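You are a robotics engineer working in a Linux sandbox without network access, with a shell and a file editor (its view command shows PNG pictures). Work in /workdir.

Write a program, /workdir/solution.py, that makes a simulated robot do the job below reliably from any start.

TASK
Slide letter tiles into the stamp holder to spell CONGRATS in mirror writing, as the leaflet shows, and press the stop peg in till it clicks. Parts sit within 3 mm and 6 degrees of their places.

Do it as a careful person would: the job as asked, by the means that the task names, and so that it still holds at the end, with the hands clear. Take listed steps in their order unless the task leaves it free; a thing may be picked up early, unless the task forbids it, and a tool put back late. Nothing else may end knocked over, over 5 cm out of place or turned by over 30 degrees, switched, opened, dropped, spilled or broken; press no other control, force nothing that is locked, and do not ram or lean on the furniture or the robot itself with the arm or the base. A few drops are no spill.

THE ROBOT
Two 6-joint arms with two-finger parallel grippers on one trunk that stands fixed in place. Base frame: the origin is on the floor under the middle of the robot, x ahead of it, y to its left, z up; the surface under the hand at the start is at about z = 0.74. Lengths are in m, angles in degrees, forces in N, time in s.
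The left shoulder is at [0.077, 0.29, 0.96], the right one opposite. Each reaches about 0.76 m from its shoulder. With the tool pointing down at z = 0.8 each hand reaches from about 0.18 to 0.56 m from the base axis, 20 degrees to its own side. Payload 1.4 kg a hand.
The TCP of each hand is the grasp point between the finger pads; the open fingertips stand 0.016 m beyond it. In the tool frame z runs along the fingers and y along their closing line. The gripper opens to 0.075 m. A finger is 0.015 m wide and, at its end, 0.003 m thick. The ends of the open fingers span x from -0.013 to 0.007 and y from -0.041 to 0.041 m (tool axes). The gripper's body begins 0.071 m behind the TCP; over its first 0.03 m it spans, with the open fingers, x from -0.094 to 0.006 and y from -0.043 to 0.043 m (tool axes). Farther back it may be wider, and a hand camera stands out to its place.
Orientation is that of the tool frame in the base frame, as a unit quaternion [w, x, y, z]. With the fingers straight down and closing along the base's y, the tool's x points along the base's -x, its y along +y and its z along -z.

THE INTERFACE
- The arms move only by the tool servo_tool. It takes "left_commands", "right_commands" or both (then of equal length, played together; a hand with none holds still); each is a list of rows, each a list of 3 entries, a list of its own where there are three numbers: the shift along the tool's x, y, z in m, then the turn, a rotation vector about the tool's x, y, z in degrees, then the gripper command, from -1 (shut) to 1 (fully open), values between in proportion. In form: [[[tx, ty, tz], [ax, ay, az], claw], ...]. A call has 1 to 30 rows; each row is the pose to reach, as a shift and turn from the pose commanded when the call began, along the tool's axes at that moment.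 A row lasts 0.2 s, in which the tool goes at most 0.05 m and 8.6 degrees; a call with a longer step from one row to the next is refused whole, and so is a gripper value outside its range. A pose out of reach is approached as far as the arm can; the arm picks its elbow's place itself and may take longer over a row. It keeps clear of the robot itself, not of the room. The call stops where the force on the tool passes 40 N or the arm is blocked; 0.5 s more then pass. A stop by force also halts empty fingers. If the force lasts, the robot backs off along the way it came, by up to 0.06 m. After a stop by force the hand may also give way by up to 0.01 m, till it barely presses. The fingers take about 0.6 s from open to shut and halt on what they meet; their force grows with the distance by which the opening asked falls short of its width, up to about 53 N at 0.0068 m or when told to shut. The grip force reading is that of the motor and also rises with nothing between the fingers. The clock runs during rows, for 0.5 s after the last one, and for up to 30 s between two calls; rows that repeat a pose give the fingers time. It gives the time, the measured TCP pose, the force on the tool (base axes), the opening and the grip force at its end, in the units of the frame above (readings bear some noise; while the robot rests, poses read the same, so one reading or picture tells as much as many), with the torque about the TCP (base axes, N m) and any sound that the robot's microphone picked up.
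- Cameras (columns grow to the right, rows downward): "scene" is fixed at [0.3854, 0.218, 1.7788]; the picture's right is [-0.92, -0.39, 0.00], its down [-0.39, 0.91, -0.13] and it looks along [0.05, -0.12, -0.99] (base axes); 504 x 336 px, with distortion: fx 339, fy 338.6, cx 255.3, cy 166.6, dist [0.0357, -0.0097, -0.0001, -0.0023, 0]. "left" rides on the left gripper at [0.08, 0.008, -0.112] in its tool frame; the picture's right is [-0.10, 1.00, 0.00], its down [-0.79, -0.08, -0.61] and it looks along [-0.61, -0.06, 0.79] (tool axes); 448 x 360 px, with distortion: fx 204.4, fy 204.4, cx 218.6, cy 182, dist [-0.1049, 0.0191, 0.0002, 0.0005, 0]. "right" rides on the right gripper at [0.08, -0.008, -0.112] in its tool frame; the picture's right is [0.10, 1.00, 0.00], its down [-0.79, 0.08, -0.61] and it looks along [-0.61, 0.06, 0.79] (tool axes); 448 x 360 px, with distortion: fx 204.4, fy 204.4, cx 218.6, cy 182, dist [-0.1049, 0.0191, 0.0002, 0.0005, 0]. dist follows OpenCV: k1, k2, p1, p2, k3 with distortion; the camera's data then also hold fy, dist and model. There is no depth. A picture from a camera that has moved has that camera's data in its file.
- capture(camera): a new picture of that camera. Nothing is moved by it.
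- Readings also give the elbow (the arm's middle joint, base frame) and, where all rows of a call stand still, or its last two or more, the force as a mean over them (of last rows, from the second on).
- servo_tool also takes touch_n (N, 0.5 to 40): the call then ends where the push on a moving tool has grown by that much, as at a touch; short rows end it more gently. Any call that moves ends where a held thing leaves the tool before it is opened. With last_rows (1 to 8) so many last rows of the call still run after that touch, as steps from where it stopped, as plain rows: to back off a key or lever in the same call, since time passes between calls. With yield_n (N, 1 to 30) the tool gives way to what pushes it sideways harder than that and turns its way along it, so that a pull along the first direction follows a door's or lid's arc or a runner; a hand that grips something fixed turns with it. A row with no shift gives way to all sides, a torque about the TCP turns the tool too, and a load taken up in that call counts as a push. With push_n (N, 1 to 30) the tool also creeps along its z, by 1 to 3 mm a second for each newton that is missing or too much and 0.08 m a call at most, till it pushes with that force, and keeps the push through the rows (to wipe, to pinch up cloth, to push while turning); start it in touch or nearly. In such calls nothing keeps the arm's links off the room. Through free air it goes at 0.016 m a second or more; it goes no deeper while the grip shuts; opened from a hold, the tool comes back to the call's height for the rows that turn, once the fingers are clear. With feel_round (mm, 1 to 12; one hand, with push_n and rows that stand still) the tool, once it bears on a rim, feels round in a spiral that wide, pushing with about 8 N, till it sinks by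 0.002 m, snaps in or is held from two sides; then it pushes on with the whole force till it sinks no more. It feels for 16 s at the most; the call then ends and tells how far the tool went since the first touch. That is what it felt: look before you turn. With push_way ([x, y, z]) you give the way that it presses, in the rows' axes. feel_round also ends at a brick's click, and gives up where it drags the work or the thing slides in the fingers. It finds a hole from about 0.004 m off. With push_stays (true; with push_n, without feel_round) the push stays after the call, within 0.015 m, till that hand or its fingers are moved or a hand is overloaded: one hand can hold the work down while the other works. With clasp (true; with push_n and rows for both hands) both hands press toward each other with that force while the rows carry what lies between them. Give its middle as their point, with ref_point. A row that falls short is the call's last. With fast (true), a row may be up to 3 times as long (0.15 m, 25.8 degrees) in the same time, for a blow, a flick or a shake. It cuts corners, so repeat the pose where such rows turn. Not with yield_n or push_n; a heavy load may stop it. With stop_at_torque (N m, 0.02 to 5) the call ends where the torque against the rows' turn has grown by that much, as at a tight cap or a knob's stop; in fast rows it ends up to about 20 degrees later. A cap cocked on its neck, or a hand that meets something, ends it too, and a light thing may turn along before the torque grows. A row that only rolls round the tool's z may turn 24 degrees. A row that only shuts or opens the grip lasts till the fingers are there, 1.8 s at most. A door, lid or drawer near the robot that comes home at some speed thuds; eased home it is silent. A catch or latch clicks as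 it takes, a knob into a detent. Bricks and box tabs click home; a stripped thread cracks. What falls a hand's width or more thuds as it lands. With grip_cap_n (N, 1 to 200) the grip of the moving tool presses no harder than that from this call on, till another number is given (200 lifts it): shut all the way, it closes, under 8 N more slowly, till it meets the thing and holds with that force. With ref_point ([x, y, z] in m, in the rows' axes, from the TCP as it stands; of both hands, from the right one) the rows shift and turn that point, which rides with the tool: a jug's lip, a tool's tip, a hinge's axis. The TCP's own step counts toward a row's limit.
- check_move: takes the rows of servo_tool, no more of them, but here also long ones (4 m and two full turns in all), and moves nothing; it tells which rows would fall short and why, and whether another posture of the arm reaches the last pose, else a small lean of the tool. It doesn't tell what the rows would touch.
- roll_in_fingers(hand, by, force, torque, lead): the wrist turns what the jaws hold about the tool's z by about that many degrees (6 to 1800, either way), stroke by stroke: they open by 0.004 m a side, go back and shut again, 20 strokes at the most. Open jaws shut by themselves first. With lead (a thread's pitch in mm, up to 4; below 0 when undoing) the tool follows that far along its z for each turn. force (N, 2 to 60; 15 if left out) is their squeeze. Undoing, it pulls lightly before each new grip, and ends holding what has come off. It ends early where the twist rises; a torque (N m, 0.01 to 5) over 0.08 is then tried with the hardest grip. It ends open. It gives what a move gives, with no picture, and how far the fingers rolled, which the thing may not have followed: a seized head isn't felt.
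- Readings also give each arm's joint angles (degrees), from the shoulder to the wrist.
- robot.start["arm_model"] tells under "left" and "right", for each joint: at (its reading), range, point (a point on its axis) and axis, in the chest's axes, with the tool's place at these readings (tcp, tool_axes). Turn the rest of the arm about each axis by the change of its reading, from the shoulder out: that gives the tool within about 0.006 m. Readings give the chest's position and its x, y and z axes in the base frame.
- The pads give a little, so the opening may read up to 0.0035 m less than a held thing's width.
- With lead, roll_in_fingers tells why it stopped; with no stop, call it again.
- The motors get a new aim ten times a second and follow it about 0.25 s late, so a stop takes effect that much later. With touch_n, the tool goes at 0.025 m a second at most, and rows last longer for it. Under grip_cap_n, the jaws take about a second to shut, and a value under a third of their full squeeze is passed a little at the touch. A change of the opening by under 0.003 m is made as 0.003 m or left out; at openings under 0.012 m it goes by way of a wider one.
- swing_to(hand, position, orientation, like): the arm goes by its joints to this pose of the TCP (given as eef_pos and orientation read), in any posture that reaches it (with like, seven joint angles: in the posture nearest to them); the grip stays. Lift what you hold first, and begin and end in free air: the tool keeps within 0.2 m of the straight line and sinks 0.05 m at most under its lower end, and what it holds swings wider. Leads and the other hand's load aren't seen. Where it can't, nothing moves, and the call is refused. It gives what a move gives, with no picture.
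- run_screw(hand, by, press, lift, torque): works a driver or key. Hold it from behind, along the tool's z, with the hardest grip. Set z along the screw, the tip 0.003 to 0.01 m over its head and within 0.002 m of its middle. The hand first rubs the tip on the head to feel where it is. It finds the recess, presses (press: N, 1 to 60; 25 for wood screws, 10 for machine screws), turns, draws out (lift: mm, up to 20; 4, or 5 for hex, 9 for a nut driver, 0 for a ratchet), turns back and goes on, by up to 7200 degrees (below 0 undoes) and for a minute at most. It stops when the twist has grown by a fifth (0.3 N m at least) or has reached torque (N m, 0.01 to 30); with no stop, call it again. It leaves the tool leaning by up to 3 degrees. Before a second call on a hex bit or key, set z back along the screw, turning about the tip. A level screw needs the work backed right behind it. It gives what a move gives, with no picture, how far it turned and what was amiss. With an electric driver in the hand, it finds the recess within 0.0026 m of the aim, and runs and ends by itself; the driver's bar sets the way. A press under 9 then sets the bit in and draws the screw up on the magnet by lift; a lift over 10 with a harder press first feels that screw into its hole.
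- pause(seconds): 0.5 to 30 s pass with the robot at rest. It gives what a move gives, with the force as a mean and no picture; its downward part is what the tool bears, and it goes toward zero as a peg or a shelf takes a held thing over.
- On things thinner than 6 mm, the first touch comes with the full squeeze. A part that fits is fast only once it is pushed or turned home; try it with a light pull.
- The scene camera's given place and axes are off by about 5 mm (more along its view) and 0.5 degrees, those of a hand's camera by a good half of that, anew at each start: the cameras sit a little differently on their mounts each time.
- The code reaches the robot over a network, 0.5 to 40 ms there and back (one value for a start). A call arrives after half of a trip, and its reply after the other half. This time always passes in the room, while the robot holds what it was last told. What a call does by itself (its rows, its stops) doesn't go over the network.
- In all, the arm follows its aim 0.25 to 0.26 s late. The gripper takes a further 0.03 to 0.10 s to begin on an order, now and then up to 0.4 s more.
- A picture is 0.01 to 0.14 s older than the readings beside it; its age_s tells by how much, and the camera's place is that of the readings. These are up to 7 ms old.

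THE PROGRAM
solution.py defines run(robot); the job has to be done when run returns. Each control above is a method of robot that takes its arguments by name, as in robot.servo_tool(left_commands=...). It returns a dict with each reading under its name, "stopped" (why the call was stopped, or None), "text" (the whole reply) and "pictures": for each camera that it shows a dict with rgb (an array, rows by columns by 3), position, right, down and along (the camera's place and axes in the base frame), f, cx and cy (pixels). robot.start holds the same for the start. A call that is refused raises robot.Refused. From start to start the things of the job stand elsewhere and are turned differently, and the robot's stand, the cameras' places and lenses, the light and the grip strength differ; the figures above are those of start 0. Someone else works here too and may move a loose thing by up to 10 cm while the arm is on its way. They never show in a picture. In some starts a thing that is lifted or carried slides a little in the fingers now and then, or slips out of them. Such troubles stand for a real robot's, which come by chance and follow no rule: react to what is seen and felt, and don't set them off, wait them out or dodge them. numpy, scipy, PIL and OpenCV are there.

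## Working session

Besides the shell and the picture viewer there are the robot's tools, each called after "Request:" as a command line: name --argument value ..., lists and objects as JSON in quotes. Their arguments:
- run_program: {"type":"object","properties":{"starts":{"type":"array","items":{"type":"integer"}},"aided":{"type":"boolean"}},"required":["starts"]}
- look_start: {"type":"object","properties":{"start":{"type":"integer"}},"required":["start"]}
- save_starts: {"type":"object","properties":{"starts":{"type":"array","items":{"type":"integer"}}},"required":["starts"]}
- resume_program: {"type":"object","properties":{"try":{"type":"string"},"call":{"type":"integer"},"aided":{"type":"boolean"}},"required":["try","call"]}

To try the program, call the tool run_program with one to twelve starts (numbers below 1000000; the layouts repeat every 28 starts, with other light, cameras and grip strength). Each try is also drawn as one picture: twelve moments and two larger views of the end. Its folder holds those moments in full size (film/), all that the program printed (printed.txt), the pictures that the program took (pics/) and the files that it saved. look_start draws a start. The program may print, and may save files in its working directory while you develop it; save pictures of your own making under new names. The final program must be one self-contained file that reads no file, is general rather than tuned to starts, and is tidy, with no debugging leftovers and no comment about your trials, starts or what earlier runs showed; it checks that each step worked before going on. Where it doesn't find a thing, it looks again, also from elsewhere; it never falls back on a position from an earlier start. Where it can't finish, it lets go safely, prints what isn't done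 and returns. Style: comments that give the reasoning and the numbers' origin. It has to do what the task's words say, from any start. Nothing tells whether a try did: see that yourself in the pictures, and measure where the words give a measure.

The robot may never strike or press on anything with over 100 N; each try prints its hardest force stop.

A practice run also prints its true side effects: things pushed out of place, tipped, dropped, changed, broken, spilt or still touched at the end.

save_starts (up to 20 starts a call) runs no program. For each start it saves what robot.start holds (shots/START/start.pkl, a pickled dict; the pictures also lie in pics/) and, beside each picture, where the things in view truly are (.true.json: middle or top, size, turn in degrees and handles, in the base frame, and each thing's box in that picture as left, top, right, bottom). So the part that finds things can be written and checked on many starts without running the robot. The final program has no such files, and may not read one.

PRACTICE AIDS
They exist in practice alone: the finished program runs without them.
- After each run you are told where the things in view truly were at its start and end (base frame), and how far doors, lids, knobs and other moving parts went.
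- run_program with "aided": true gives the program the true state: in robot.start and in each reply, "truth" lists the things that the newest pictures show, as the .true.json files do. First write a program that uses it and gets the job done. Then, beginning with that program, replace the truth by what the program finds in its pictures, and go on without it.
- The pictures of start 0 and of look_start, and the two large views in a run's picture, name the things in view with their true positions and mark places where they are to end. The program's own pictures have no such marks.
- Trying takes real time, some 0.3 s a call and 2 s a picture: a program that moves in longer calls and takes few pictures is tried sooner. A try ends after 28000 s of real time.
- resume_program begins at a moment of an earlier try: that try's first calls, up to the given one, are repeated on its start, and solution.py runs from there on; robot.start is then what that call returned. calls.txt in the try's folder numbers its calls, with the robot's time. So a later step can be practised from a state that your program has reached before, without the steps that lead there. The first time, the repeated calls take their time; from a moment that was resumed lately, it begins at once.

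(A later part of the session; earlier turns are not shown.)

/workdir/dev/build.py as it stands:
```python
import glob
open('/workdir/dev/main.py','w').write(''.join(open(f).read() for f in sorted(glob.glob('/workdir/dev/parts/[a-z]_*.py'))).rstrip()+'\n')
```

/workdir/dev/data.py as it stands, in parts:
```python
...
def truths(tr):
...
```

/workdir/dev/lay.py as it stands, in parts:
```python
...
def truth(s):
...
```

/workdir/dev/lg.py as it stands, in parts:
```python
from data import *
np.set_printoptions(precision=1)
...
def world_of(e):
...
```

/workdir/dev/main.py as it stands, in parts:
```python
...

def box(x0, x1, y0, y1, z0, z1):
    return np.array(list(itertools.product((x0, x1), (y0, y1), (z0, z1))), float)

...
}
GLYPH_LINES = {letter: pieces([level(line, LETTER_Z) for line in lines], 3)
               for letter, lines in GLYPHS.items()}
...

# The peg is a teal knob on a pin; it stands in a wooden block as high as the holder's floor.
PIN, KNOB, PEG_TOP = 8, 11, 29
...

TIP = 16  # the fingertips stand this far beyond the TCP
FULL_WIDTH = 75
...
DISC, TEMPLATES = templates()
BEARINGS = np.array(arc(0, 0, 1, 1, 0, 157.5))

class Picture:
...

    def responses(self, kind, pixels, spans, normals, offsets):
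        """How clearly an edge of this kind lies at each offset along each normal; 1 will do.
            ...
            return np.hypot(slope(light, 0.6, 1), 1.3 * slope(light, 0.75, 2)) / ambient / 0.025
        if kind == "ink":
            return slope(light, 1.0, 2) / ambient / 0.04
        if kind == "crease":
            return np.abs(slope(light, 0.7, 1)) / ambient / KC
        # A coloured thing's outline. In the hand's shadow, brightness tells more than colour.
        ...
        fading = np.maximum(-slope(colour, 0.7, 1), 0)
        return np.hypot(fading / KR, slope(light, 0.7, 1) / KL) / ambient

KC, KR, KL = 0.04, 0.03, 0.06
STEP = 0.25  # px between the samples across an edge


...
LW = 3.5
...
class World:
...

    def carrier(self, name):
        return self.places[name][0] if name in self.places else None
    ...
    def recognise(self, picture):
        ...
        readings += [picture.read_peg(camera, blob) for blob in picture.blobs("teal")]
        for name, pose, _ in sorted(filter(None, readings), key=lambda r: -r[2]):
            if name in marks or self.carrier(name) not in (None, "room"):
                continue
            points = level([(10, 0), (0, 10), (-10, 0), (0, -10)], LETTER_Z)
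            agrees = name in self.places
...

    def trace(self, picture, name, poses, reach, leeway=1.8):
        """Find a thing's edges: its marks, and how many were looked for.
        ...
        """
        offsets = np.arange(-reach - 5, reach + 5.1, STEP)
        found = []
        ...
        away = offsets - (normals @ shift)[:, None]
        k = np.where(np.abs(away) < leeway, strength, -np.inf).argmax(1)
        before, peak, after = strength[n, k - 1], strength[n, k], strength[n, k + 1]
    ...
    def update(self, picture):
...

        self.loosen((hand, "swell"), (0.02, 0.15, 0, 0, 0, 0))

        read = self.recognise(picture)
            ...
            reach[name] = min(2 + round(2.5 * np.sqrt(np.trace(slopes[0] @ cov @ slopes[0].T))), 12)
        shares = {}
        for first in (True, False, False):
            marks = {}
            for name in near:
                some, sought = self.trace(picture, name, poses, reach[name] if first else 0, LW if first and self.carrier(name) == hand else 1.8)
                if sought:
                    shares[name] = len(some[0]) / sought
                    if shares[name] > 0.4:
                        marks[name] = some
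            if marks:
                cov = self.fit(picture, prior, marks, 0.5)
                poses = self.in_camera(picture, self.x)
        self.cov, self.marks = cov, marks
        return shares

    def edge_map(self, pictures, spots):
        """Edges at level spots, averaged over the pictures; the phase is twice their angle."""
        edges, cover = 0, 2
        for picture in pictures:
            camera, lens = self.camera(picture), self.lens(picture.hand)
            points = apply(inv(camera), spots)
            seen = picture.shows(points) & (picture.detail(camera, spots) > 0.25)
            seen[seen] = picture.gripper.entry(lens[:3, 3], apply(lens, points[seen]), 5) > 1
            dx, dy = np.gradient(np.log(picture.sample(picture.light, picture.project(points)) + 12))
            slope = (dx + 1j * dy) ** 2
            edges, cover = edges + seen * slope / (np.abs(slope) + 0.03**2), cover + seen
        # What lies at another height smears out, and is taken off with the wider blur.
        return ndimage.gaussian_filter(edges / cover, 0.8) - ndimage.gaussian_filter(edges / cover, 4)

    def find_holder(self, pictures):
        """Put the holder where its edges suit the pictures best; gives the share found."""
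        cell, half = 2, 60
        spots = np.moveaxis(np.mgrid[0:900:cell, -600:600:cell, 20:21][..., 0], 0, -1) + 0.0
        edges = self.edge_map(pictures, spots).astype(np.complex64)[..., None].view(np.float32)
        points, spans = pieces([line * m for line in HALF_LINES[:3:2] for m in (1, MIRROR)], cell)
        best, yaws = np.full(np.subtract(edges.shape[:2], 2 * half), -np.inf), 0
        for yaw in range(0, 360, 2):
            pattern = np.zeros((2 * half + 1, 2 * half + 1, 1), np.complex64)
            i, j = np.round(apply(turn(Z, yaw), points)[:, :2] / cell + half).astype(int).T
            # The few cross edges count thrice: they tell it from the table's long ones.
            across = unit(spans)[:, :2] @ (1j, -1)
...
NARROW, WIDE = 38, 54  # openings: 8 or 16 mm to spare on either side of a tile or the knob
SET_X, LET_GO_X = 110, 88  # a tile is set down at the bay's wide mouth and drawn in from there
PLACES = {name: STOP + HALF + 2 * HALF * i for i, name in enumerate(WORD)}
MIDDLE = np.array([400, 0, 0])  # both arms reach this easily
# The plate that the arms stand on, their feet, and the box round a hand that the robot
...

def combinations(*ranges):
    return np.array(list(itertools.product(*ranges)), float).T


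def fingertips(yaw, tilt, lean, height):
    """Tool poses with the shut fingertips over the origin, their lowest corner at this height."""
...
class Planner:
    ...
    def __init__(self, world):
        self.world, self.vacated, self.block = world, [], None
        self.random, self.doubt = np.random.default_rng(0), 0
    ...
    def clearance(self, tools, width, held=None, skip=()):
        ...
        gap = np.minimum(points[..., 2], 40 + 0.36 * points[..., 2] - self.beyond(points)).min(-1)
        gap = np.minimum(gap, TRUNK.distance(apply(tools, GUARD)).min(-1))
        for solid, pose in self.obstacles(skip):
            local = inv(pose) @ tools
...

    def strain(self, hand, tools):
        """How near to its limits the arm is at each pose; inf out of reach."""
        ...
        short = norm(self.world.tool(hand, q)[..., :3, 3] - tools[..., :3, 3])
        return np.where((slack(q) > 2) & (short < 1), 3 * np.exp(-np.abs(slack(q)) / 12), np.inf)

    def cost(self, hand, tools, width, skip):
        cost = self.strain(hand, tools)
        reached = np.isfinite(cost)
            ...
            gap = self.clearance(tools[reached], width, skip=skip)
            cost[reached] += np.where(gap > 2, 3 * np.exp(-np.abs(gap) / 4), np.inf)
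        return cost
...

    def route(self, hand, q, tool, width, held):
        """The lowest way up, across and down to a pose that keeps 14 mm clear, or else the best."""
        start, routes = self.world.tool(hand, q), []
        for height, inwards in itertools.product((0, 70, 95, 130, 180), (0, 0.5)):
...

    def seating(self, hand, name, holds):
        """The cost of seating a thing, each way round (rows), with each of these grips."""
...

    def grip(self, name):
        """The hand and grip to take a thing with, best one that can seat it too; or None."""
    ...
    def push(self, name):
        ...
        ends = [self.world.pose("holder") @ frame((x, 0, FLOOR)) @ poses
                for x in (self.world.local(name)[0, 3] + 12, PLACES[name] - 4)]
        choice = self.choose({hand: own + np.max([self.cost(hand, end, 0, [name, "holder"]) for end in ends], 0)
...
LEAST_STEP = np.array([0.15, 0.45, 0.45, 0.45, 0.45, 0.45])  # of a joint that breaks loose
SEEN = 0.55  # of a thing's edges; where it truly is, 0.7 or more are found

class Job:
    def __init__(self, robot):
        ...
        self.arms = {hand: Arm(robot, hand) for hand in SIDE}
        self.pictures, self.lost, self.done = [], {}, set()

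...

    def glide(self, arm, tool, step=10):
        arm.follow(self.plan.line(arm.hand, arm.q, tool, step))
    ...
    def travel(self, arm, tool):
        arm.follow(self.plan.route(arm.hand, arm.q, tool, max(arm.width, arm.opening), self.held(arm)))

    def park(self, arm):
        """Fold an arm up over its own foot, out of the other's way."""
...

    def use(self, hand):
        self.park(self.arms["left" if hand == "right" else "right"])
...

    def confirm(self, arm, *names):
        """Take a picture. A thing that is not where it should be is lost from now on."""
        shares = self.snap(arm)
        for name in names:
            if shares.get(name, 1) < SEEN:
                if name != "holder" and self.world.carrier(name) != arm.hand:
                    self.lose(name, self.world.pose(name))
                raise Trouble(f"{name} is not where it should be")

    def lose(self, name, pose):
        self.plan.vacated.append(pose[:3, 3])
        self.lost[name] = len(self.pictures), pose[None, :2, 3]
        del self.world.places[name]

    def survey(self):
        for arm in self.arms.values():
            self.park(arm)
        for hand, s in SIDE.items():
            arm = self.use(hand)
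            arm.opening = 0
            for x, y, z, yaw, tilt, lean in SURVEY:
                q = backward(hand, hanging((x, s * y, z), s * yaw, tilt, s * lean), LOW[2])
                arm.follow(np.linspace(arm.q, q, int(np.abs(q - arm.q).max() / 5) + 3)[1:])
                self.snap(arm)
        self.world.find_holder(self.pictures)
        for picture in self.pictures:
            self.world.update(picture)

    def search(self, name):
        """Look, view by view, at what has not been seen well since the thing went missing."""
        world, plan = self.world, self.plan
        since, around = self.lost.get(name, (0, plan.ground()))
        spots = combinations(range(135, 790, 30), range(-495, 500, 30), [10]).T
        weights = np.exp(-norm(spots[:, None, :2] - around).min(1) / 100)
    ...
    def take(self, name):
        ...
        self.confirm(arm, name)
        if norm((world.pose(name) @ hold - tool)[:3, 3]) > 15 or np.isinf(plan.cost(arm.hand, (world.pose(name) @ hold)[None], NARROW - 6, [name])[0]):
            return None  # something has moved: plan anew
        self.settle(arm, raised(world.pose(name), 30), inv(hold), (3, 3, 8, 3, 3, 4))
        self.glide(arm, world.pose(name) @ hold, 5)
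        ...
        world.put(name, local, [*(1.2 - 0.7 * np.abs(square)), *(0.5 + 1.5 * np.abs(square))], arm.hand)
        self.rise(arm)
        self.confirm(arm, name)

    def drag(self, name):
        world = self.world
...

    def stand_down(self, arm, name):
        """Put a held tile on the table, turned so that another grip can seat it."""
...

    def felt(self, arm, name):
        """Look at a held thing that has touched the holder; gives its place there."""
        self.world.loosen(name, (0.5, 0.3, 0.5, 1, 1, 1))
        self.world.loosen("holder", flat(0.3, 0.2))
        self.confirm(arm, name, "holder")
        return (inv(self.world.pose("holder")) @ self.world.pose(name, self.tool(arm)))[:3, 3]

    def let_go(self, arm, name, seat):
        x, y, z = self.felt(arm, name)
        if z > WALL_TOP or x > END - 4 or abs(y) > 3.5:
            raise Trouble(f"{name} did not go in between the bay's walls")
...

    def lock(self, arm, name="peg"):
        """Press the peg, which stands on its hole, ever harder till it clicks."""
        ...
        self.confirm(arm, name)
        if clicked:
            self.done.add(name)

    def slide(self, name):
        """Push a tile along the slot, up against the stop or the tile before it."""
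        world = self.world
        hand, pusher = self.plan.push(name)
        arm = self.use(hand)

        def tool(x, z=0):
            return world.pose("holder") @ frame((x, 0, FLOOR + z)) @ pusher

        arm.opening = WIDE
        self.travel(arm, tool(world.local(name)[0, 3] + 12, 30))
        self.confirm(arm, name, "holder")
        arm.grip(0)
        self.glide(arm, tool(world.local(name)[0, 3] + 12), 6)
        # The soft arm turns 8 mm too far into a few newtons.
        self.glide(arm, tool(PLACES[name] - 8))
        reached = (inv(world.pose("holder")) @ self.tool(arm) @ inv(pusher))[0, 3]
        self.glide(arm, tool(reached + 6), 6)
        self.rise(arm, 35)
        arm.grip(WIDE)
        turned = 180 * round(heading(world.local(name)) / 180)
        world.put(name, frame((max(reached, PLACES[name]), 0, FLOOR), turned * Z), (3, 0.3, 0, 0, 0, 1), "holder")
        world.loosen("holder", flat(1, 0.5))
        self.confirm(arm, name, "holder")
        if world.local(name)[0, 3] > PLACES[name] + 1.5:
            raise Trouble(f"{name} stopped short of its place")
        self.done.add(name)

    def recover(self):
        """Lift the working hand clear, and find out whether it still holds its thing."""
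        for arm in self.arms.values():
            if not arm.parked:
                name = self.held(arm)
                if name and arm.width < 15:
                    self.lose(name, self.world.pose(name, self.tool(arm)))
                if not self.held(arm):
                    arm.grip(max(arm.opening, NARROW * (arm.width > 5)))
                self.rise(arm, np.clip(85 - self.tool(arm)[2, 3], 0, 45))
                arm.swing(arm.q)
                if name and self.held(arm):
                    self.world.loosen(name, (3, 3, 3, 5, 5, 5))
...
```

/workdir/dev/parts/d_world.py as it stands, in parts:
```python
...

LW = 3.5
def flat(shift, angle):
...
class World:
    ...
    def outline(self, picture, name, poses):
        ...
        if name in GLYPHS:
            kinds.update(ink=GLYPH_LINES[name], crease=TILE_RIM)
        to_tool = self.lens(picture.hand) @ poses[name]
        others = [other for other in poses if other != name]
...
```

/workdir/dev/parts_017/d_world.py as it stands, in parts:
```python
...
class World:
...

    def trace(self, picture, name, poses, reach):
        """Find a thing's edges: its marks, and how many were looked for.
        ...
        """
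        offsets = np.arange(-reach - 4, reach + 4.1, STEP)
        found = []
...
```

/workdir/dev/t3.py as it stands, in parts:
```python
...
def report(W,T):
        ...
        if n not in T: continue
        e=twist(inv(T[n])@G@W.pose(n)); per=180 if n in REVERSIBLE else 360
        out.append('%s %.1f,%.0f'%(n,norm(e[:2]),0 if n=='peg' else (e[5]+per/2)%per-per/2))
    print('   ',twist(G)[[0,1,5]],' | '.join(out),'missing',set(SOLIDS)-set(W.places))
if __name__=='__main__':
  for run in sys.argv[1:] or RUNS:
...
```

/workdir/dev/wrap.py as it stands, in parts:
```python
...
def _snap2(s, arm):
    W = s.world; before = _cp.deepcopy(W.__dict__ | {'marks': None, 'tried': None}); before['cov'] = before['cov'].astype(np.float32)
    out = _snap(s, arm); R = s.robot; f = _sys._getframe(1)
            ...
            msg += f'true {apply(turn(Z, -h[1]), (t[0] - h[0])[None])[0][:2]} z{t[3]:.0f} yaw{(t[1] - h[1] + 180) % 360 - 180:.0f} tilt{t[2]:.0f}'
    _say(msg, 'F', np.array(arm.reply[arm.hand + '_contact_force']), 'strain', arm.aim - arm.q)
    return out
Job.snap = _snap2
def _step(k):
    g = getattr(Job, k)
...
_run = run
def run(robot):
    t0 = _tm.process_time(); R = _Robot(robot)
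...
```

```bash
cd /workdir/dev; python - <<'EOF'
p='parts/d_world.py'; s=open(p).read()
s=s.replace('''            kinds.update(ink=GLYPH_LINES[name], crease=TILE_RIM)
''','''            kinds.update({"ink": GLYPH_LINES[name]} if norm(eye) > NEAR else {"crease": TILE_RIM})
''').replace("LW = 3.5","LW = 3.5; NEAR = 170")
open(p,'w').write(s)
EOF
cat > t16.py <<'EOF'
from t13 import *
for inset,z,near,lw in ((0,20.4,170,3.5),(0,21,170,3.5),(0.4,20.8,170,3.5),(0.4,20.8,170,1.8),(0.4,20.8,500,3.5)):
    print(inset,z,near,lw); main.TILE_RIM=pieces([level(bevelled(HALF-inset,HALF-inset),z)],5); main.NEAR=near; main.LW=lw
    evaluate(['017_start9','017_start12','017_start16','017_start22'])
EOF
python t16.py
```

```text
0 20.4 170 3.5
room 43 mean [0.1 0.  0.  0.  0.1 9.4] rms [0.6 1.7 0.  0.  0.6] share [8.4 8.8 9.5]
held0 11 mean [-0.1 -0.8  0.4  0.8  0.   9.7] rms [1.2 1.4 0.8 1.5 0.6] share [9.  9.2 9.8]
held 35 mean [ 0.3  0.1  0.8  0.  -1.1  9.4] rms [1.1 0.5 1.1 1.5 2.1] share [8.6 9.  9.5]
holder 10 mean [-0.1 -0.   0.   0.   0.   9.5] rms [0.3 0.7 0.  0.  1.7] share [8.8 9.1 9.6]
0 21 170 3.5
room 43 mean [0.1 0.  0.  0.  0.  9.5] rms [0.6 1.7 0.  0.  0.5] share [8.1 9.  9.5]
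held0 11 mean [-0.1 -0.8  0.3  0.5  0.   9.7] rms [1.1 1.4 0.7 1.3 0.6] share [ 8.7  9.2 10. ]
held 35 mean [ 0.4  0.   0.7 -0.8 -1.1  9.4] rms [1.1 0.4 1.  1.7 2.1] share [8.7 9.  9.5]
holder 10 mean [-0.1 -0.   0.   0.   0.   9.5] rms [0.3 0.7 0.  0.  1.7] share [8.8 9.1 9.6]
0.4 20.8 170 3.5
room 43 mean [0.1 0.  0.  0.  0.  9.4] rms [0.6 1.7 0.  0.  0.5] share [8.2 8.8 9.4]
held0 11 mean [-0.1 -0.8  0.3  0.3  0.1  9.5] rms [1.1 1.4 0.7 1.3 0.6] share [8.6 8.9 9.7]
held 35 mean [ 0.3  0.1  0.6 -0.9 -1.   9.2] rms [1.1 0.5 0.9 1.8 2. ] share [8.2 8.6 9.1]
holder 10 mean [-0.1 -0.   0.   0.  -0.   9.4] rms [0.3 0.7 0.  0.  1.7] share [8.8 8.9 9.6]
0.4 20.8 170 1.8
room 43 mean [0.1 0.  0.  0.  0.  9.4] rms [0.6 1.7 0.  0.  0.5] share [8.2 8.8 9.4]
held0 11 mean [-0.1 -0.8  0.3  0.3  0.1  9.4] rms [1.1 1.4 0.7 1.3 0.6] share [8.6 8.7 9.7]
held 35 mean [ 0.3  0.1  0.6 -0.9 -1.   9.2] rms [1.1 0.5 0.9 1.8 2. ] share [8.2 8.6 9.1]
holder 10 mean [-0.1 -0.   0.   0.  -0.   9.4] rms [0.3 0.7 0.  0.  1.7] share [8.8 8.9 9.6]
0.4 20.8 500 3.5
room 43 mean [0.1 0.  0.  0.  0.1 9.3] rms [0.6 1.7 0.  0.  0.5] share [8.2 8.8 9.4]
held0 11 mean [-0.1 -0.8  0.3  0.3  0.1  9.5] rms [1.1 1.4 0.7 1.3 0.6] share [8.6 8.9 9.7]
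held 35 mean [ 0.3  0.1  0.6 -0.9 -1.   9.2] rms [1.1 0.5 1.  1.8 2. ] share [8.2 8.7 9.1]
holder 10 mean [-0.  -0.1  0.   0.   0.2  8.8] rms [0.3 0.7 0.  0.  1.8] share [7.8 8.  8.9]
```

```bash
cd /workdir/dev; cat > t17.py <<'EOF'
from lg import *
rng=np.random.default_rng(0); R={}
G=combinations((-7,0,7),(-7,0,7),(10,16)).T
for r in ['017_start9','017_start12','017_start16','017_start22']:
  for e in getlog(r):
    if e['kind']!='snap' or e['where']=='survey': continue
    W=world_of(e); P=pic_of(e); sh=W.update(P); poses=W.in_camera(P,W.x)
    for n in sh:
        if n=='holder': continue
        for k,off in (('true',np.eye(4)),('off',frame(turn(Z,rng.uniform(0,360))[:3,0]*32))):
            pts=apply(poses[n]@off,G); lens=W.lens(P.hand); ok=P.shows(pts)&(P.gripper.entry(lens[:3,3],apply(lens,pts),0)>1)
            if ok.sum()<4: continue
            px=P.project(pts[ok]); v=P.sample(P.red,px).mean()/(P.sample(P.light,px).mean()+8)
            R.setdefault((n=='peg',k,norm(poses[n][:3,3])<200),[]).append(v)
for k,v in sorted(R.items()): print(k,len(v),np.percentile(v,[0,1,5,25,50,75,90,95,99,100])*100)
EOF
python t17.py
```

```text
(False, 'off', np.False_) 290 [-2.1 -1.2 -0.3  0.3  1.3  4.8 10.8 16.7 30.1 34.5]
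(False, 'off', np.True_) 183 [-2.  -1.7 -0.5  0.5  2.3  7.2 13.8 17.7 27.2 32.4]
(False, 'true', np.False_) 327 [17.7 18.6 22.6 27.6 29.5 30.6 31.3 32.1 33.9 38.6]
(False, 'true', np.True_) 191 [23.2 25.7 27.  28.3 29.5 31.2 32.4 33.4 34.5 34.8]
(True, 'off', np.False_) 37 [-51.4 -42.7 -18.3  -0.2   0.5   3.9  10.1  13.3  18.8  21.1]
(True, 'off', np.True_) 14 [-10.1  -9.6  -7.9  -2.    1.5   6.2  10.5  11.9  12.3  12.4]
(True, 'true', np.False_) 40 [-65.  -63.1 -59.6 -58.8 -57.6 -56.5 -50.4 -50.1 -49.4 -49.4]
(True, 'true', np.True_) 17 [-59.5 -59.4 -59.3 -53.8 -47.2 -44.3 -39.  -37.9 -37.3 -37.2]
```

```bash
cd /workdir/dev; python - <<'EOF'
def sub(p,a,b,cnt=1):
    s=open(p).read(); assert a in s,(p,a); open(p,'w').write(s.replace(a,b) if cnt==0 else s.replace(a,b,cnt))
def between(p,a,b,new):
    s=open(p).read(); i=s.index(a); j=s.index(b,i) if b else len(s); open(p,'w').write(s[:i]+new+s[j:])
B,C,D,E,F,G=('parts/%s.py'%n for n in 'b_shapes c_picture d_world e_plan f_arm g_job'.split())
between(B,"GLYPH_LINES =","REVERSIBLE","")
sub(B,"def box(x0","def combinations(*ranges):\n    return np.array(list(itertools.product(*ranges)), float).T\n\n\ndef box(x0")
sub(B,"np.array(list(itertools.product((x0, x1), (y0, y1), (z0, z1))), float)","combinations((x0, x1), (y0, y1), (z0, z1)).T")
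sub(B,"TIP = 16 ","CORE = combinations((-7, 0, 7), (-7, 0, 7), (10, 16)).T  # well inside a tile, and the knob too\n\nTIP = 16 ")
between(E,"def combinations","def fingertips","")
between(C,'        if kind == "ink":','        if kind == "crease"','')
sub(C,"/ ambient / KC","/ ambient / 0.04"); sub(C,"fading / KR, slope(light, 0.7, 1) / KL","fading / 0.03, slope(light, 0.7, 1) / 0.06")
between(C,"KC, KR","","")
s=open(C).read().rstrip()+"\n\n\n"; open(C,'w').write(s)
sub(C,"BEARINGS =","STEP = 0.25  # px between the samples across an edge\nBEARINGS =")
sub(C,"    def responses(",'''    def tint(self, lens, name, poses):
        """How well the colour suits a tile, or the peg, at poses in the camera's frame.

        Tiles measure 0.23 and more, the peg -0.37 and less; 1 is given at 0.18 and -0.25.
        """
        points = apply(poses, CORE)
        seen = self.shows(points) & (self.gripper.entry(lens[:3, 3], apply(lens, points)) > 1)
        red, light = (self.sample(c, self.project(points)) for c in (self.red, self.light))
        share = (seen * red).sum(-1) / ((seen * (light + 8)).sum(-1) + 1)
        return share / (-0.25 if name == "peg" else 0.18)

    def responses(''')
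sub(D,"LW = 3.5; NEAR = 170\n","")
sub(D,", reach, leeway=1.8):",", reach):"); sub(D,"< leeway","< 1.8"); sub(D,"-reach - 5, reach + 5.1","-reach - 4, reach + 4.1")
sub(D,", LW if first and self.carrier(name) == hand else 1.8)",")")
between(D,'            kinds.update({"ink"','        to_tool','            kinds["crease"] = TILE_RIM\n')
sub(D,"    def carrier(self, name):",'''    def shake(self, name, shift, angle):
        """Allow that a thing has slid and turned: on what it lies on, or between the jaws."""
        normal = np.abs(np.round(self.local(name)[1, :3])) if self.carrier(name) in SIDE else Z
        self.loosen(name, [*(shift * (1 - normal)), *(angle * normal)])

    def held(self, hand):
        return next((name for name in self.places if self.carrier(name) == hand), None)

    def carrier(self, name):''')
sub(D,'''        for name, pose, _ in sorted(filter(None, readings), key=lambda r: -r[2]):
            if name in marks or self.carrier(name) not in (None, "room"):
                continue
''','''        # What shows in the slot or in the hand is no loose thing, whatever it reads as.
        screens = [(ROW if name == "holder" else SOLIDS[name], inv(camera @ pose))
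                   for name, pose in self.in_camera(picture, self.x).items()
                   if name in ("holder", self.held(picture.hand))]
        for name, pose, _ in sorted(filter(None, readings), key=lambda r: -r[2]):
            ray = np.array([camera[:3, 3], pose[:3, 3] + 9 * Z])
            if (name in marks or self.carrier(name) not in (None, "room")
                    or any(solid.entry(*apply(back, ray)) < 1 for solid, back in screens)):
                continue
''')
sub(B,"# The peg is a teal","ROW = Solid(box(-END, END, -HALF, HALF, FLOOR, FLOOR + TILE_TOP))  # the room for tiles\n\n# The peg is a teal")
sub(D,'''        self.loosen((hand, "swell"), (0.02, 0.15, 0, 0, 0, 0))
''','''        self.loosen((hand, "swell"), (0.05, 0.15, 0, 0, 0, 0))
        if self.held(hand):  # things creep in the jaws, by a degree or two on a journey
            self.shake(self.held(hand), 0.3, 1.5)
''')
between(D,"        shares = {}\n","    def edge_map",'''        shares = {}
        for first in (True, False, False):
            marks = {}
            for name in near:
                some, sought = self.trace(picture, name, poses, reach[name] if first else 0)
                if sought:
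                    # Edges are found in any clutter, so the colour has to be right as well.
                    tint = 1 if name == "holder" else picture.tint(self.lens(hand), name, poses[name])
                    shares[name] = len(some[0]) / sought * (tint >= (0.5 if first else 1))
                    if shares[name] > 0.5:
                        marks[name] = some
            if marks:
                cov = self.fit(picture, prior, marks, 0.5)
                poses = self.in_camera(picture, self.x)
        self.cov = cov
        return shares

    def find_in_slot(self, picture, name):
        """If there is a tile behind those that are home, it is this one."""
        poses = frame(np.outer(np.arange(PLACES[name], END, 2), X) + FLOOR * Z)
        holder = self.in_camera(picture, self.x)["holder"]
        tint = ndimage.uniform_filter1d(picture.tint(self.lens(picture.hand), name, holder @ poses), 5)
        if tint.max() > 1.2:
            self.put(name, poses[tint.argmax()], (8, 0.5, 0, 0, 0, 2), "holder")

    def ground_views(self, pictures, spots, detail):
        """For each picture: which of a grid of spots it shows, and the log brightness's slope."""
        for picture in pictures:
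            camera, lens = self.camera(picture), self.lens(picture.hand)
            points = apply(inv(camera), spots)
            seen = picture.shows(points) & (picture.detail(camera, spots) > detail)
            seen[seen] = picture.gripper.entry(lens[:3, 3], apply(lens, points[seen]), 5) > 1
            dx, dy = np.gradient(np.log(picture.sample(picture.light, picture.project(points)) + 12))
            yield seen, dx + 1j * dy

    def find_wall(self, pictures, inside):
        """The line beyond these points where the table darkens most: its normal and distance."""
        cell, fall, cover = 6, 0, 1
        spots = np.moveaxis(np.mgrid[0:1000:cell, -700:700:cell, 0:1][..., 0], 0, -1) + 0.0
        for seen, slope in self.ground_views(pictures, spots, 0.08):
            fall, cover = fall - seen * slope / (np.abs(slope) + 0.5), cover + seen
        lines = []
        for out in turn(Z, np.arange(-120, 121))[:, :3, 0]:
            first = (inside @ out[:2]).max()
            steps = np.floor((spots @ out - first) / cell).astype(int)
            near = (steps >= 0) & (steps < 50)
            sums = np.bincount(steps[near], (fall / cover * (out @ (1, -1j, 0))).real[near], 50)
            sums = ndimage.gaussian_filter1d(sums, 1.5)
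            lines.append((sums.max(), out, first + cell * (sums.argmax() + 0.5)))
        self.lines = lines
        return max(lines, key=lambda line: line[0])[1:]

''')
between(D,"    def edge_map","        points, spans = pieces([line * m",'''    def find_holder(self, pictures):
        """Put the holder where its edges suit the pictures best; gives the share found."""
        cell, half, edges, cover = 2, 60, 0, 2
        spots = np.moveaxis(np.mgrid[0:900:cell, -600:600:cell, 20:21][..., 0], 0, -1) + 0.0
        for seen, slope in self.ground_views(pictures, spots, 0.25):
            # Squaring makes an edge the same whichever side is the brighter.
            edges, cover = edges + seen * slope**2 / (np.abs(slope)**2 + 0.03**2), cover + seen
        # What lies at another height smears out, and is taken off with the wider blur.
        edges = ndimage.gaussian_filter(edges / cover, 0.8) - ndimage.gaussian_filter(edges / cover, 4)
        edges = edges.astype(np.complex64)[..., None].view(np.float32)
''')
sub(E,"PLACES = {name: STOP + HALF + 2 * HALF * i for i, name in enumerate(WORD)}\n","")
sub(B,"ROW = ","PLACES = {name: STOP + HALF + 2 * HALF * i for i, name in enumerate(WORD)}\nROW = ")
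between(E,"SET_X, LET_GO_X","MIDDLE","SET_X = 104  # a tile is set down as near the bay's wide mouth as it stands safely\nRUN_UP = 9  # the fingers come down this far behind a tile that they are to push\n")
sub(E,"GUARD = ","WRIST, WRIST_BULK = np.array([-TCP, -TCP - LINKS[4]]), 75  # its two motors, in tool axes\nGUARD = ")
sub(E,"self.world, self.vacated, self.block = world, [], None","self.world, self.vacated, self.block, self.wall = world, [], None, None")
sub(E,"        gap = np.minimum(gap, TRUNK.distance(apply(tools, GUARD)).min(-1))\n",'''        out, wall = self.wall
        bulk = np.hstack([points @ out, apply(tools, WRIST) @ out + WRIST_BULK]).max(-1)
        gap = np.min([gap, wall - bulk, TRUNK.distance(apply(tools, GUARD)).min(-1)], 0)
''')
sub(E,"def strain(self, hand, tools):","def strain(self, hand, tools, spare=2):"); sub(E,"(slack(q) > 2)","(slack(q) > spare)")
sub(E,'''    def cost(self, hand, tools, width, skip):
        cost = self.strain(hand, tools)''','''    def cost(self, hand, tools, width, skip, spare=2):
        """The same with the nearness of obstacles added; inf without that many mm to spare."""
        cost = self.strain(hand, tools, spare)''')
sub(E,"np.where(gap > 2, 3","np.where(gap > spare, 3")
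between(E,"    def seating(","    def grip(",'''    def seating(self, hand, name, holds, spare=2):
        """The cost of seating a thing, each way round (rows), with each of these grips."""
        tools = self.world.pose("holder") @ self.seats(name)[:, None] @ holds
        return self.cost(hand, tools, NARROW, [name], spare)

''')
sub(E,"for x in (self.world.local(name)[0, 3] + 12, PLACES[name] - 4)]","for x in (self.world.local(name)[0, 3] + RUN_UP, PLACES[name] - 4)]")
EOF
cat > t9.py <<'EOF'
from data import *
import lay,json
from t3 import start_of
WALLS={1:617,4:754,7:609,8:661,10:665,13:657,16:765,18:715,20:829,22:669,9:666,12:623}
def true_world(s):
    W=World(start_of(f'start{s}')); T=truths(lay.truth(s).values())
    for n,p in T.items(): W.put(n,p,flat(1,1))
    P=Planner(W); P.wall=(np.array([1,1,0])/2**.5,WALLS.get(s,2000)); return W,T,P
if __name__=='__main__':
  PU,PC=pushers()
  for s in map(int,sys.argv[1:]) if sys.argv[1:] else range(28):
    W,T,P=true_world(s); out=[]; t0=time.time()
    for i,n in enumerate([*WORD,'peg']):
        if n not in T: continue
        G,c=grips(n); pick={h:P.cost(h,T[n]@G,NARROW,[n])+c for h in SIDE}; seat={h:P.seating(h,n,G).min(0) for h in SIDE}
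        d=min((pick[h]+seat[h]).min() for h in SIDE); pk=min(pick[h].min() for h in SIDE); st=min((seat[h]+c).min() for h in SIDE)
        o=n+(' %.0f'%d if np.isfinite(d) else ' via' if np.isfinite(pk) else ' FAR')+('' if np.isfinite(st) else ' NOSEAT')
        if n!='peg':
            P.vacated.append(T[n][:3,3]); W.put(n,frame((PLACES[n],0,FLOOR)),flat(1,1),'holder')
            if i in (0,7):
                pc=min((PC+np.max([P.cost(h,T['holder']@frame((x,0,FLOOR))@PU,0,[n,'holder']) for x in (SET_X+RUN_UP,PLACES[n])],0)).min() for h in SIDE); o+=' push %.1f'%pc
        out.append(o)
    print(s,' | '.join(out))
EOF
python t9.py
```

```text
0 S via push 0.2 | T via | A 1 | R via | G 3 | N 1 | O via | C 3 push 0.2 | peg 2
1 S 2 push 0.5 | T 1 | A 2 | R 2 | G 2 | N 1 | O 2 | C 1 push 0.2 | peg 2
2 S 1 push 0.3 | T 1 | A 2 | R 1 | G via | N 1 | O 1 | C 2 push 0.1 | peg 2
3 S 3 push 0.4 | T 2 | A 2 | R 3 | G 2 | N 2 | O 2 | C 2 push 0.4 | peg 2
4 S 5 push 0.5 | T via | A 4 | R 1 | G 4 | N 1 | O 2 | C 1 push 0.1 | peg 2
5 S 5 push 0.5 | T 1 | A 1 | R 1 | G 2 | N 2 | O 2 | C 1 push 0.4 | peg 2
6 S FAR push 0.9 | T 2 | A 2 | R via | G 1 | N 1 | O 1 | C 2 push 0.1 | peg 2
7 S via NOSEAT push inf | T via NOSEAT | A via NOSEAT | R via NOSEAT | G via NOSEAT | N via NOSEAT | O via NOSEAT | C via NOSEAT push inf | peg via NOSEAT
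8 S 2 push 0.5 | T 1 | A 1 | R 3 | G 5 | N 2 | O 2 | C 5 push 0.2 | peg 2
9 S 2 push 0.5 | T 1 | A via | R 2 | G 2 | N 5 | O 1 | C 1 push 0.1 | peg 2
10 S via push 0.2 | T 1 | A 1 | R 5 | G via | N 1 | O 1 | C 1 push 0.2 | peg 2
11 S FAR push 0.4 | T 1 | A 1 | R 1 | G 2 | N 1 | O 2 | C 1 push 0.4 | peg 2
12 S 6 push 1.6 | T 2 | A via | R 2 | G 2 | N 2 | O 2 | C 3 push 0.6 | peg 2
13 S 5 push 0.5 | T via | A via | R via | G 2 | N 2 | O 1 | C via push 0.1 | peg 2
14 S 4 push 0.3 | T 2 | A 2 | R 1 | G 2 | N 1 | O 2 | C 1 push 0.2 | peg 2
15 S 3 push 0.5 | T 2 | A 1 | R 1 | G via | N 2 | O FAR | C 1 push 0.1 | peg 2
16 S FAR push 0.6 | T 2 | A 2 | R 2 | G via | N 2 | O 2 | C 3 push 0.1 | peg 2
17 S 3 push 0.5 | T 2 | A 2 | R 1 | G 2 | N 4 | O 1 | C 1 push 0.5 | peg 2
18 S 4 push 0.4 | T 1 | A 1 | R via | G FAR | N 1 | O 1 | C via push 0.1 | peg 2
19 S 3 push 0.5 | T 2 | A 1 | R 1 | G 1 | N 1 | O 1 | C 2 push 0.1 | peg 2
20 S FAR push 0.5 | T 2 | A 2 | R 2 | G 4 | N 1 | O 1 | C 1 push 0.2 | peg 2
21 S 3 push 0.2 | T 1 | A 1 | R FAR | G 2 | N 1 | O 1 | C FAR push 0.2 | peg 1
22 S via push 4.3 | T via | A via | R via | G via | N via | O 3 | C 2 push 4.3 | peg 2
23 S 2 push 0.4 | T 1 | A via | R 1 | G 3 | N 1 | O 3 | C 2 push 0.1 | peg 2
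24 S 3 push 0.4 | T 1 | A 1 | R 2 | G 1 | N 3 | O 2 | C 1 push 0.1 | peg 2
25 S 3 push 0.5 | T 1 | A 2 | R 1 | G 1 | N 1 | O 2 | C 3 push 0.1 | peg 2
26 S 2 push 0.3 | T 1 | A 1 | R 2 | G 2 | N 1 | O 3 | C 3 push 0.2 | peg 2
27 S 2 push 0.3 | T 1 | A 2 | R 2 | G 1 | N 1 | O 1 | C 3 push 0.1 | peg 2
```

```bash
cd /workdir/dev; cat > ed.py <<'EOF'
def sub(p,a,b):
    s=open(p).read(); assert a in s,(p,a); open(p,'w').write(s.replace(a,b,1))
def between(p,a,b,new):
    s=open(p).read(); i=s.index(a); j=s.index(b,i) if b else len(s); open(p,'w').write(s[:i]+new+s[j:])
A,B,C,D,E,F,G=('/workdir/dev/parts/%s.py'%n for n in 'a_geom b_shapes c_picture d_world e_plan f_arm g_job'.split())
EOF
python - <<'EOF'
from ed import *
sub(G,"SEEN = 0.55  # of a thing's edges; where it truly is, 0.7 or more are found","SEEN = 0.58  # of a thing's edges; where it truly is, 0.7 or more are found")
sub(G,"self.pictures, self.lost, self.done = [], {}, set()","self.pictures, self.done = [], set()\n        self.lost, self.taken_from, self.holder_lost = {}, {}, False")
between(G,"    def held(","    def glide","")
sub(G,"max(arm.width, arm.opening), self.held(arm)))","max(arm.width, arm.opening)))")
sub(E,"def route(self, hand, q, tool, width, held):","def route(self, hand, q, tool, width):")
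sub(E,"start, routes = self.world.tool(hand, q), []","start, held, routes = self.world.tool(hand, q), self.world.held(hand), []")
between(G,"    def park(","    def use(",'''    def fold(self, arm, q):
        """Go straight by the joints; only for ways high above the table."""
        arm.follow(np.linspace(arm.q, q, int(np.abs(q - arm.q).max() / 5) + 3)[1:])

    def park(self, arm):
        """Fold an arm up over its own foot, out of the other's way."""
        if not arm.parked:
            q = np.array([10.0 * SIDE[arm.hand], -15, 85, 80, 0, 0])
            if self.tool(arm)[2, 3] < 90:
                self.rise(arm, 100 - self.tool(arm)[2, 3])
            self.fold(arm, q)
            arm.swing(q)
            arm.parked = True

''')
between(G,"    def confirm(","    def lose(",'''    def confirm(self, arm, *names):
        """Take a picture, and make sure that it shows these things where they should be."""
        shares = self.snap(arm)
        for name in names:
            if shares.get(name, 0) < SEEN:
                if name == "holder":
                    self.holder_lost = True
                elif self.world.carrier(name) != arm.hand:
                    self.lose(name, self.world.pose(name))
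                raise Trouble(f"{name} is not where it should be")

''')
between(G,"    def survey(","    def search(",'''    def survey(self):
        """Look the table over with both hands, and find the holder and the wall."""
        world, first = self.world, len(self.pictures)
        if "holder" in world.places:
            world.shake("holder", 60, 20)
        for hand, s in SIDE.items():
            arm = self.use(hand)
            arm.opening = 0
            self.park(arm)
            for x, y, z, yaw, tilt, lean in SURVEY:
                self.fold(arm, backward(hand, hanging((x, s * y, z), s * yaw, tilt, s * lean), LOW[2]))
                self.snap(arm)
        pictures = self.pictures[first:]
        self.holder_lost = world.find_holder(pictures) < SEEN
        for picture in pictures:
            world.update(picture)
        self.plan.wall = world.find_wall(pictures, [*self.plan.ground(), (60, 380), (60, -380)])

''')
sub(G,'''            self.snap(arm)
            if world.carrier(name):
                return
''','''            self.snap(arm)
            if not world.carrier(name) and name != "peg":
                world.find_in_slot(self.pictures[-1], name)
            if world.carrier(name):
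                return self.confirm(arm, name)
''')
between(G,"        if norm((world.pose(name) @ hold - tool)[:3, 3]) > 15 or","        self.settle(arm, raised(world.pose(name), 30)",'''        now = world.pose(name) @ hold
        if norm((now - tool)[:3, 3]) > 15 or np.isinf(plan.cost(arm.hand, now[None], NARROW, [name], 0)):
            return None  # something has moved: plan anew
''')
between(G,"        plan.vacated.append(pose[:3, 3])\n        # The jaws","        self.rise(arm)\n        self.confirm(arm, name)\n\n    def drag",'''        if name == "peg":  # being round, it counts as square to the jaws
            pose = pose @ turn(Z, heading(inv(pose) @ self.tool(arm) @ turn(Y, 180)))
        plan.vacated.append(pose[:3, 3])
        self.taken_from[name] = pose
        # The jaws centre it and square it up, about all but their closing line.
        local = inv(self.tool(arm)) @ pose
        local[1, 3] = 0
        local = local @ frame(rotation=np.degrees(np.cross(local[1, :3], np.round(local[1, :3]))))
        world.put(name, local, np.full(6, 0.5), arm.hand)
        world.shake(name, 1, 1)
''')
between(G,"    def stand_down(","    def felt(",'''    def stand_down(self, arm, name, pose):
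        """Put a held thing down at a pose in the room."""
        world = self.world
        self.travel(arm, raised(pose, 25) @ inv(world.local(name)))
        self.confirm(arm, name)
        if self.plan.room_at(pose[None, :3, 3], [name])[0] < 26:
            return  # the picture shows something in the way
        self.glide(arm, raised(pose, -3) @ inv(world.local(name)), 5)
        pose = world.pose(name, self.tool(arm))
        arm.grip(NARROW)
        world.put(name, frame((*pose[:2, 3], 0), heading(pose) * Z), flat(2, 2))
        self.rise(arm)
        self.confirm(arm, name)

    def seat(self, name):
        """Bring a held thing over its seat and put it in."""
        world, arm = self.world, self.arms[self.world.carrier(name)]
        costs = self.plan.seating(arm.hand, name, inv(world.local(name))[None], 0)
        if np.isinf(costs).all():  # not with this grip
            return self.stand_down(arm, name, self.plan.stopover(arm.hand, name))
        seat = self.plan.seats(name)[costs.argmin()]

        def goal(z):
            return raised(world.pose("holder") @ seat, z)

        def tool(z):
            return goal(z) @ inv(world.local(name))

        # It is lined up 4 mm above the hole's rim, or the bay's walls.
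        above, tolerance = ((PIN + 4, (0.8, 0.8, 2, 1.5, 1.5, 10)) if name == "peg"
                            else (8, (2, 0.7, 2, 1.5, 1.5, 1.5)))
        self.travel(arm, tool(above + 22))
        self.confirm(arm, "holder", name)
        self.glide(arm, tool(above), 6)
        for _ in range(4):
            self.confirm(arm, "holder", name)
            if self.settle(arm, goal(above), world.local(name), tolerance):
                break
        self.glide(arm, tool(PIN - 5 if name == "peg" else -2), 3)
        return self.lock(arm, name) if name == "peg" else self.let_go(arm, name, seat)

''')
between(G,"    def felt(","    def let_go",'''    def felt(self, arm, name):
        """Look at a held thing that has touched the holder; gives its place there."""
        self.world.shake(name, 0.5, 1)
        self.world.shake("holder", 0.3, 0.2)
        self.confirm(arm, "holder", name)
        return (inv(self.world.pose("holder")) @ self.world.pose(name, self.tool(arm)))[:3, 3]

''')
sub(G,"if z > WALL_TOP or x > END - 4 or abs(y) > 3.5:","if z > WALL_TOP - 1 or x > END - 2 or abs(y) > 3.5:")
sub(G,'def lock(self, arm, name="peg"):','def lock(self, arm, name):')
between(G,"        if clicked:\n","    def slide(",'''        if not clicked:
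            raise Trouble("the peg did not click")
        self.done.add(name)

''')
between(G,"    def slide(","def run(robot)",'''    def slide(self, name):
        """Push a tile along the slot, up against the stop or the tile before it."""
        world = self.world
        hand, pusher = self.plan.push(name)
        arm = self.use(hand)

        def goal(x, z=0):
            return world.pose("holder") @ frame((x, 0, FLOOR + z))

        arm.opening = WIDE
        self.travel(arm, goal(world.local(name)[0, 3] + RUN_UP, 30) @ pusher)
        self.confirm(arm, "holder", name)
        arm.grip(0)
        x = world.local(name)[0, 3] + RUN_UP
        self.glide(arm, goal(x, 16) @ pusher, 6)
        self.settle(arm, goal(x, 16), inv(pusher), (3, 2.5, 4, 4, 4, 5))
        self.glide(arm, goal(x) @ pusher, 6)
        # The soft arm turns 25 mm into about 10 N, too little to shift the holder if
        # the tile jams; 12 mm past its place press it home.
        before = np.inf
        while x < before - 3:
            self.glide(arm, goal(max(x - 25, PLACES[name] - 12)) @ pusher, 8)
            before, x = x, (inv(world.pose("holder")) @ self.tool(arm) @ inv(pusher))[0, 3]
        self.glide(arm, goal(x + 6) @ pusher, 6)
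        self.rise(arm, 35)
        arm.grip(WIDE)
        turned = 180 * round(heading(world.local(name)) / 180)
        world.put(name, frame((max(x, PLACES[name]), 0, FLOOR), turned * Z), (3, 0.5, 0, 0, 0, 1), "holder")
        world.shake("holder", 1, 0.5)
        self.confirm(arm, "holder", name)
        x = world.local(name)[0, 3]
        if x > LIP_END + HALF - 2:
            self.jammed = name
        if x > PLACES[name] + 1.5:
            raise Trouble(f"{name} stopped short of its place")
        self.done.add(name)

    def recover(self):
        """Lift the working hand clear, and find out whether it still holds its thing."""
        for arm in self.arms.values():
            if arm.parked:
                continue
            name = self.world.held(arm.hand)
            if not name:
                arm.grip(max(arm.opening, NARROW * (arm.width > 5)))
            self.rise(arm, np.clip(85 - self.tool(arm)[2, 3], 0, 45))
            arm.swing(arm.q)
            if name and arm.width < 15:
                self.lose(name, self.world.pose(name, self.tool(arm)))
            elif name:
                self.world.shake(name, 4, 10)
            self.snap(arm)
        if self.holder_lost:
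            self.survey()

    def finish(self, name):
        """Do whatever a thing needs next, till it is in its place."""
        self.plan.doubt, self.jammed = 0, None
        for _ in range(25):
            carrier = self.world.carrier(name)
            step = {None: self.search, "room": self.take, "holder": self.slide}.get(carrier, self.seat)
            if carrier == "holder" and name in ("peg", self.jammed):
                step, self.jammed = self.take, None
            try:
                step(name)
            except Trouble as trouble:
                print(trouble)
                self.plan.doubt += 0.5
                self.recover()
                if self.plan.doubt > 2.5:
                    return False
            if name in self.done:
                return True
        return False

    def run(self):
        self.survey()
        for name in [*WORD, "peg"]:
            if not self.finish(name):
                print("not done:", name)
                break
        for arm in self.arms.values():
            self.park(arm)


''')
EOF
sed -i "s/'marks': None, 'tried': None/'lines': None, 'tried': None/" wrap.py
python - <<'EOF'
from ed import *
sub('wrap.py',"def _step(k):","""_sv = Job.survey
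def _sv2(s):
    _say('== survey [] at call', s.robot.n); _sv(s); L = s.world.lines; b = max(L, key=lambda l: l[0])
    _say('   wall', round(b[0], 1), b[1] * 100, b[2], 'second', round(max(l[0] for l in L if l[1] @ b[1] < .9), 1), 'holder', sorted(round(t[0], 2) for t in s.world.tried)[-3:], 'missing', set(SOLIDS) - set(s.world.places))
Job.survey = _sv2
def _step(k):""")
sub('wrap.py',"    _say(msg, 'F'","    if f.f_code.co_name != 'survey': _say(msg, 'F'")
EOF
sh mk.sh; cd ..; rm -f trace.txt; cd dev; python t3.py 2>&1 | cut -c1-200 | tail -20
```

```text
012_start1 2.4 TCAEGNSORpegY
    [-6.76 -3.41  0.2 ] T 0.5,-0 | C 0.6,1 | A 1.0,-1 | E 1.6,0 | G 1.8,-0 | N 0.5,-1 | S 1.0,-0 | O 1.5,-0 | R 1.6,-0 | peg 1.6,0 | Y 1.8,0 missing {'holder'}
012_start4 1.7 CpegRNOTAYE
    [ 4.83  1.73 -0.01] C 1.4,1 | peg 1.9,0 | R 0.6,0 | N 1.6,0 | O 2.2,0 | T 1.4,1 | A 1.4,-1 | Y 1.0,1 | E 2.1,-0 missing {'G', 'S', 'holder'}
012_start7 2.1 RCGEASTONYpeg
    [ 5.45 -0.9  -0.05] R 1.0,-1 | C 0.4,-1 | G 1.0,1 | E 1.7,0 | A 1.0,-0 | S 1.2,0 | T 1.0,0 | O 1.1,0 | N 0.4,-1 | Y 1.4,0 | peg 0.8,0 missing {'holder'}
012_start8 1.8 TECAORSpegYN
    [-2.37 -1.08  0.  ] T 0.2,-0 | E 0.6,0 | C 1.8,0 | A 0.3,-1 | O 1.2,-0 | R 0.9,1 | S 0.6,1 | peg 0.9,0 | Y 1.0,-1 | N 1.5,-0 missing {'G', 'holder'}
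013_start10 1.7 TGECSOAYpegN
    [-0.8  -0.85 -0.76] T 0.5,-0 | G 0.5,-1 | E 1.2,0 | C 0.9,0 | S 0.6,-1 | O 0.6,0 | A 0.7,0 | Y 0.9,-1 | peg 1.2,0 | N 0.4,0 missing {'R', 'holder'}
013_start13 1.8 ACOEGTYpegSN
    [9.81 1.05 0.35] A 0.6,1 | C 1.3,0 | O 0.5,0 | E 1.3,0 | G 0.7,0 | T 1.1,0 | Y 1.9,-1 | peg 1.5,0 | S 1.8,0 | N 1.6,-1 missing {'R', 'holder'}
013_start16 1.7 CTRNAOYpegE
    [ 0.73 -1.17  0.11] C 1.4,0 | T 0.9,0 | R 0.6,-0 | N 1.2,-0 | A 1.2,0 | O 1.3,0 | Y 1.0,0 | peg 1.2,0 | E 2.5,-0 missing {'G', 'S', 'holder'}
013_start18 1.6 TENARpegYG
    [-3.47 -2.39  0.52] T 0.8,-0 | E 1.6,-0 | N 0.2,0 | A 0.7,-0 | R 1.3,0 | peg 0.5,0 | Y 0.4,0 | G 1.7,-0 missing {'C', 'O', 'S', 'holder'}
013_start20 1.7 ACpegTONYR
    [-11.25   0.93  -0.22] A 0.8,-0 | C 0.4,-0 | peg 1.4,0 | T 0.8,-0 | O 2.3,-1 | N 0.8,-0 | Y 1.0,-0 | R 1.5,-0 missing {'G', 'S', 'E', 'holder'}
013_start22 2.2 COTGENRSYpegA
    [-4.32 -0.39 -0.54] C 1.2,-0 | O 1.1,0 | T 1.2,0 | G 0.4,0 | E 0.9,0 | N 0.8,-0 | R 0.7,-1 | S 2.1,2 | Y 1.0,-1 | peg 1.0,0 | A 1.0,0 missing {'holder'}
```

```bash
cd /workdir/dev; python - <<'EOF'
from ed import *
sub(G,'''            if self.tool(arm)[2, 3] < 90:
                self.rise(arm, 100 - self.tool(arm)[2, 3])
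            self.fold(arm, q)
''','''            if self.plan.wall:
                self.travel(arm, self.world.tool(arm.hand, q))
            else:
                self.fold(arm, q)
''')
EOF
sh mk.sh; cd ..; rm -f trace.txt
```

```text
(no output)
```

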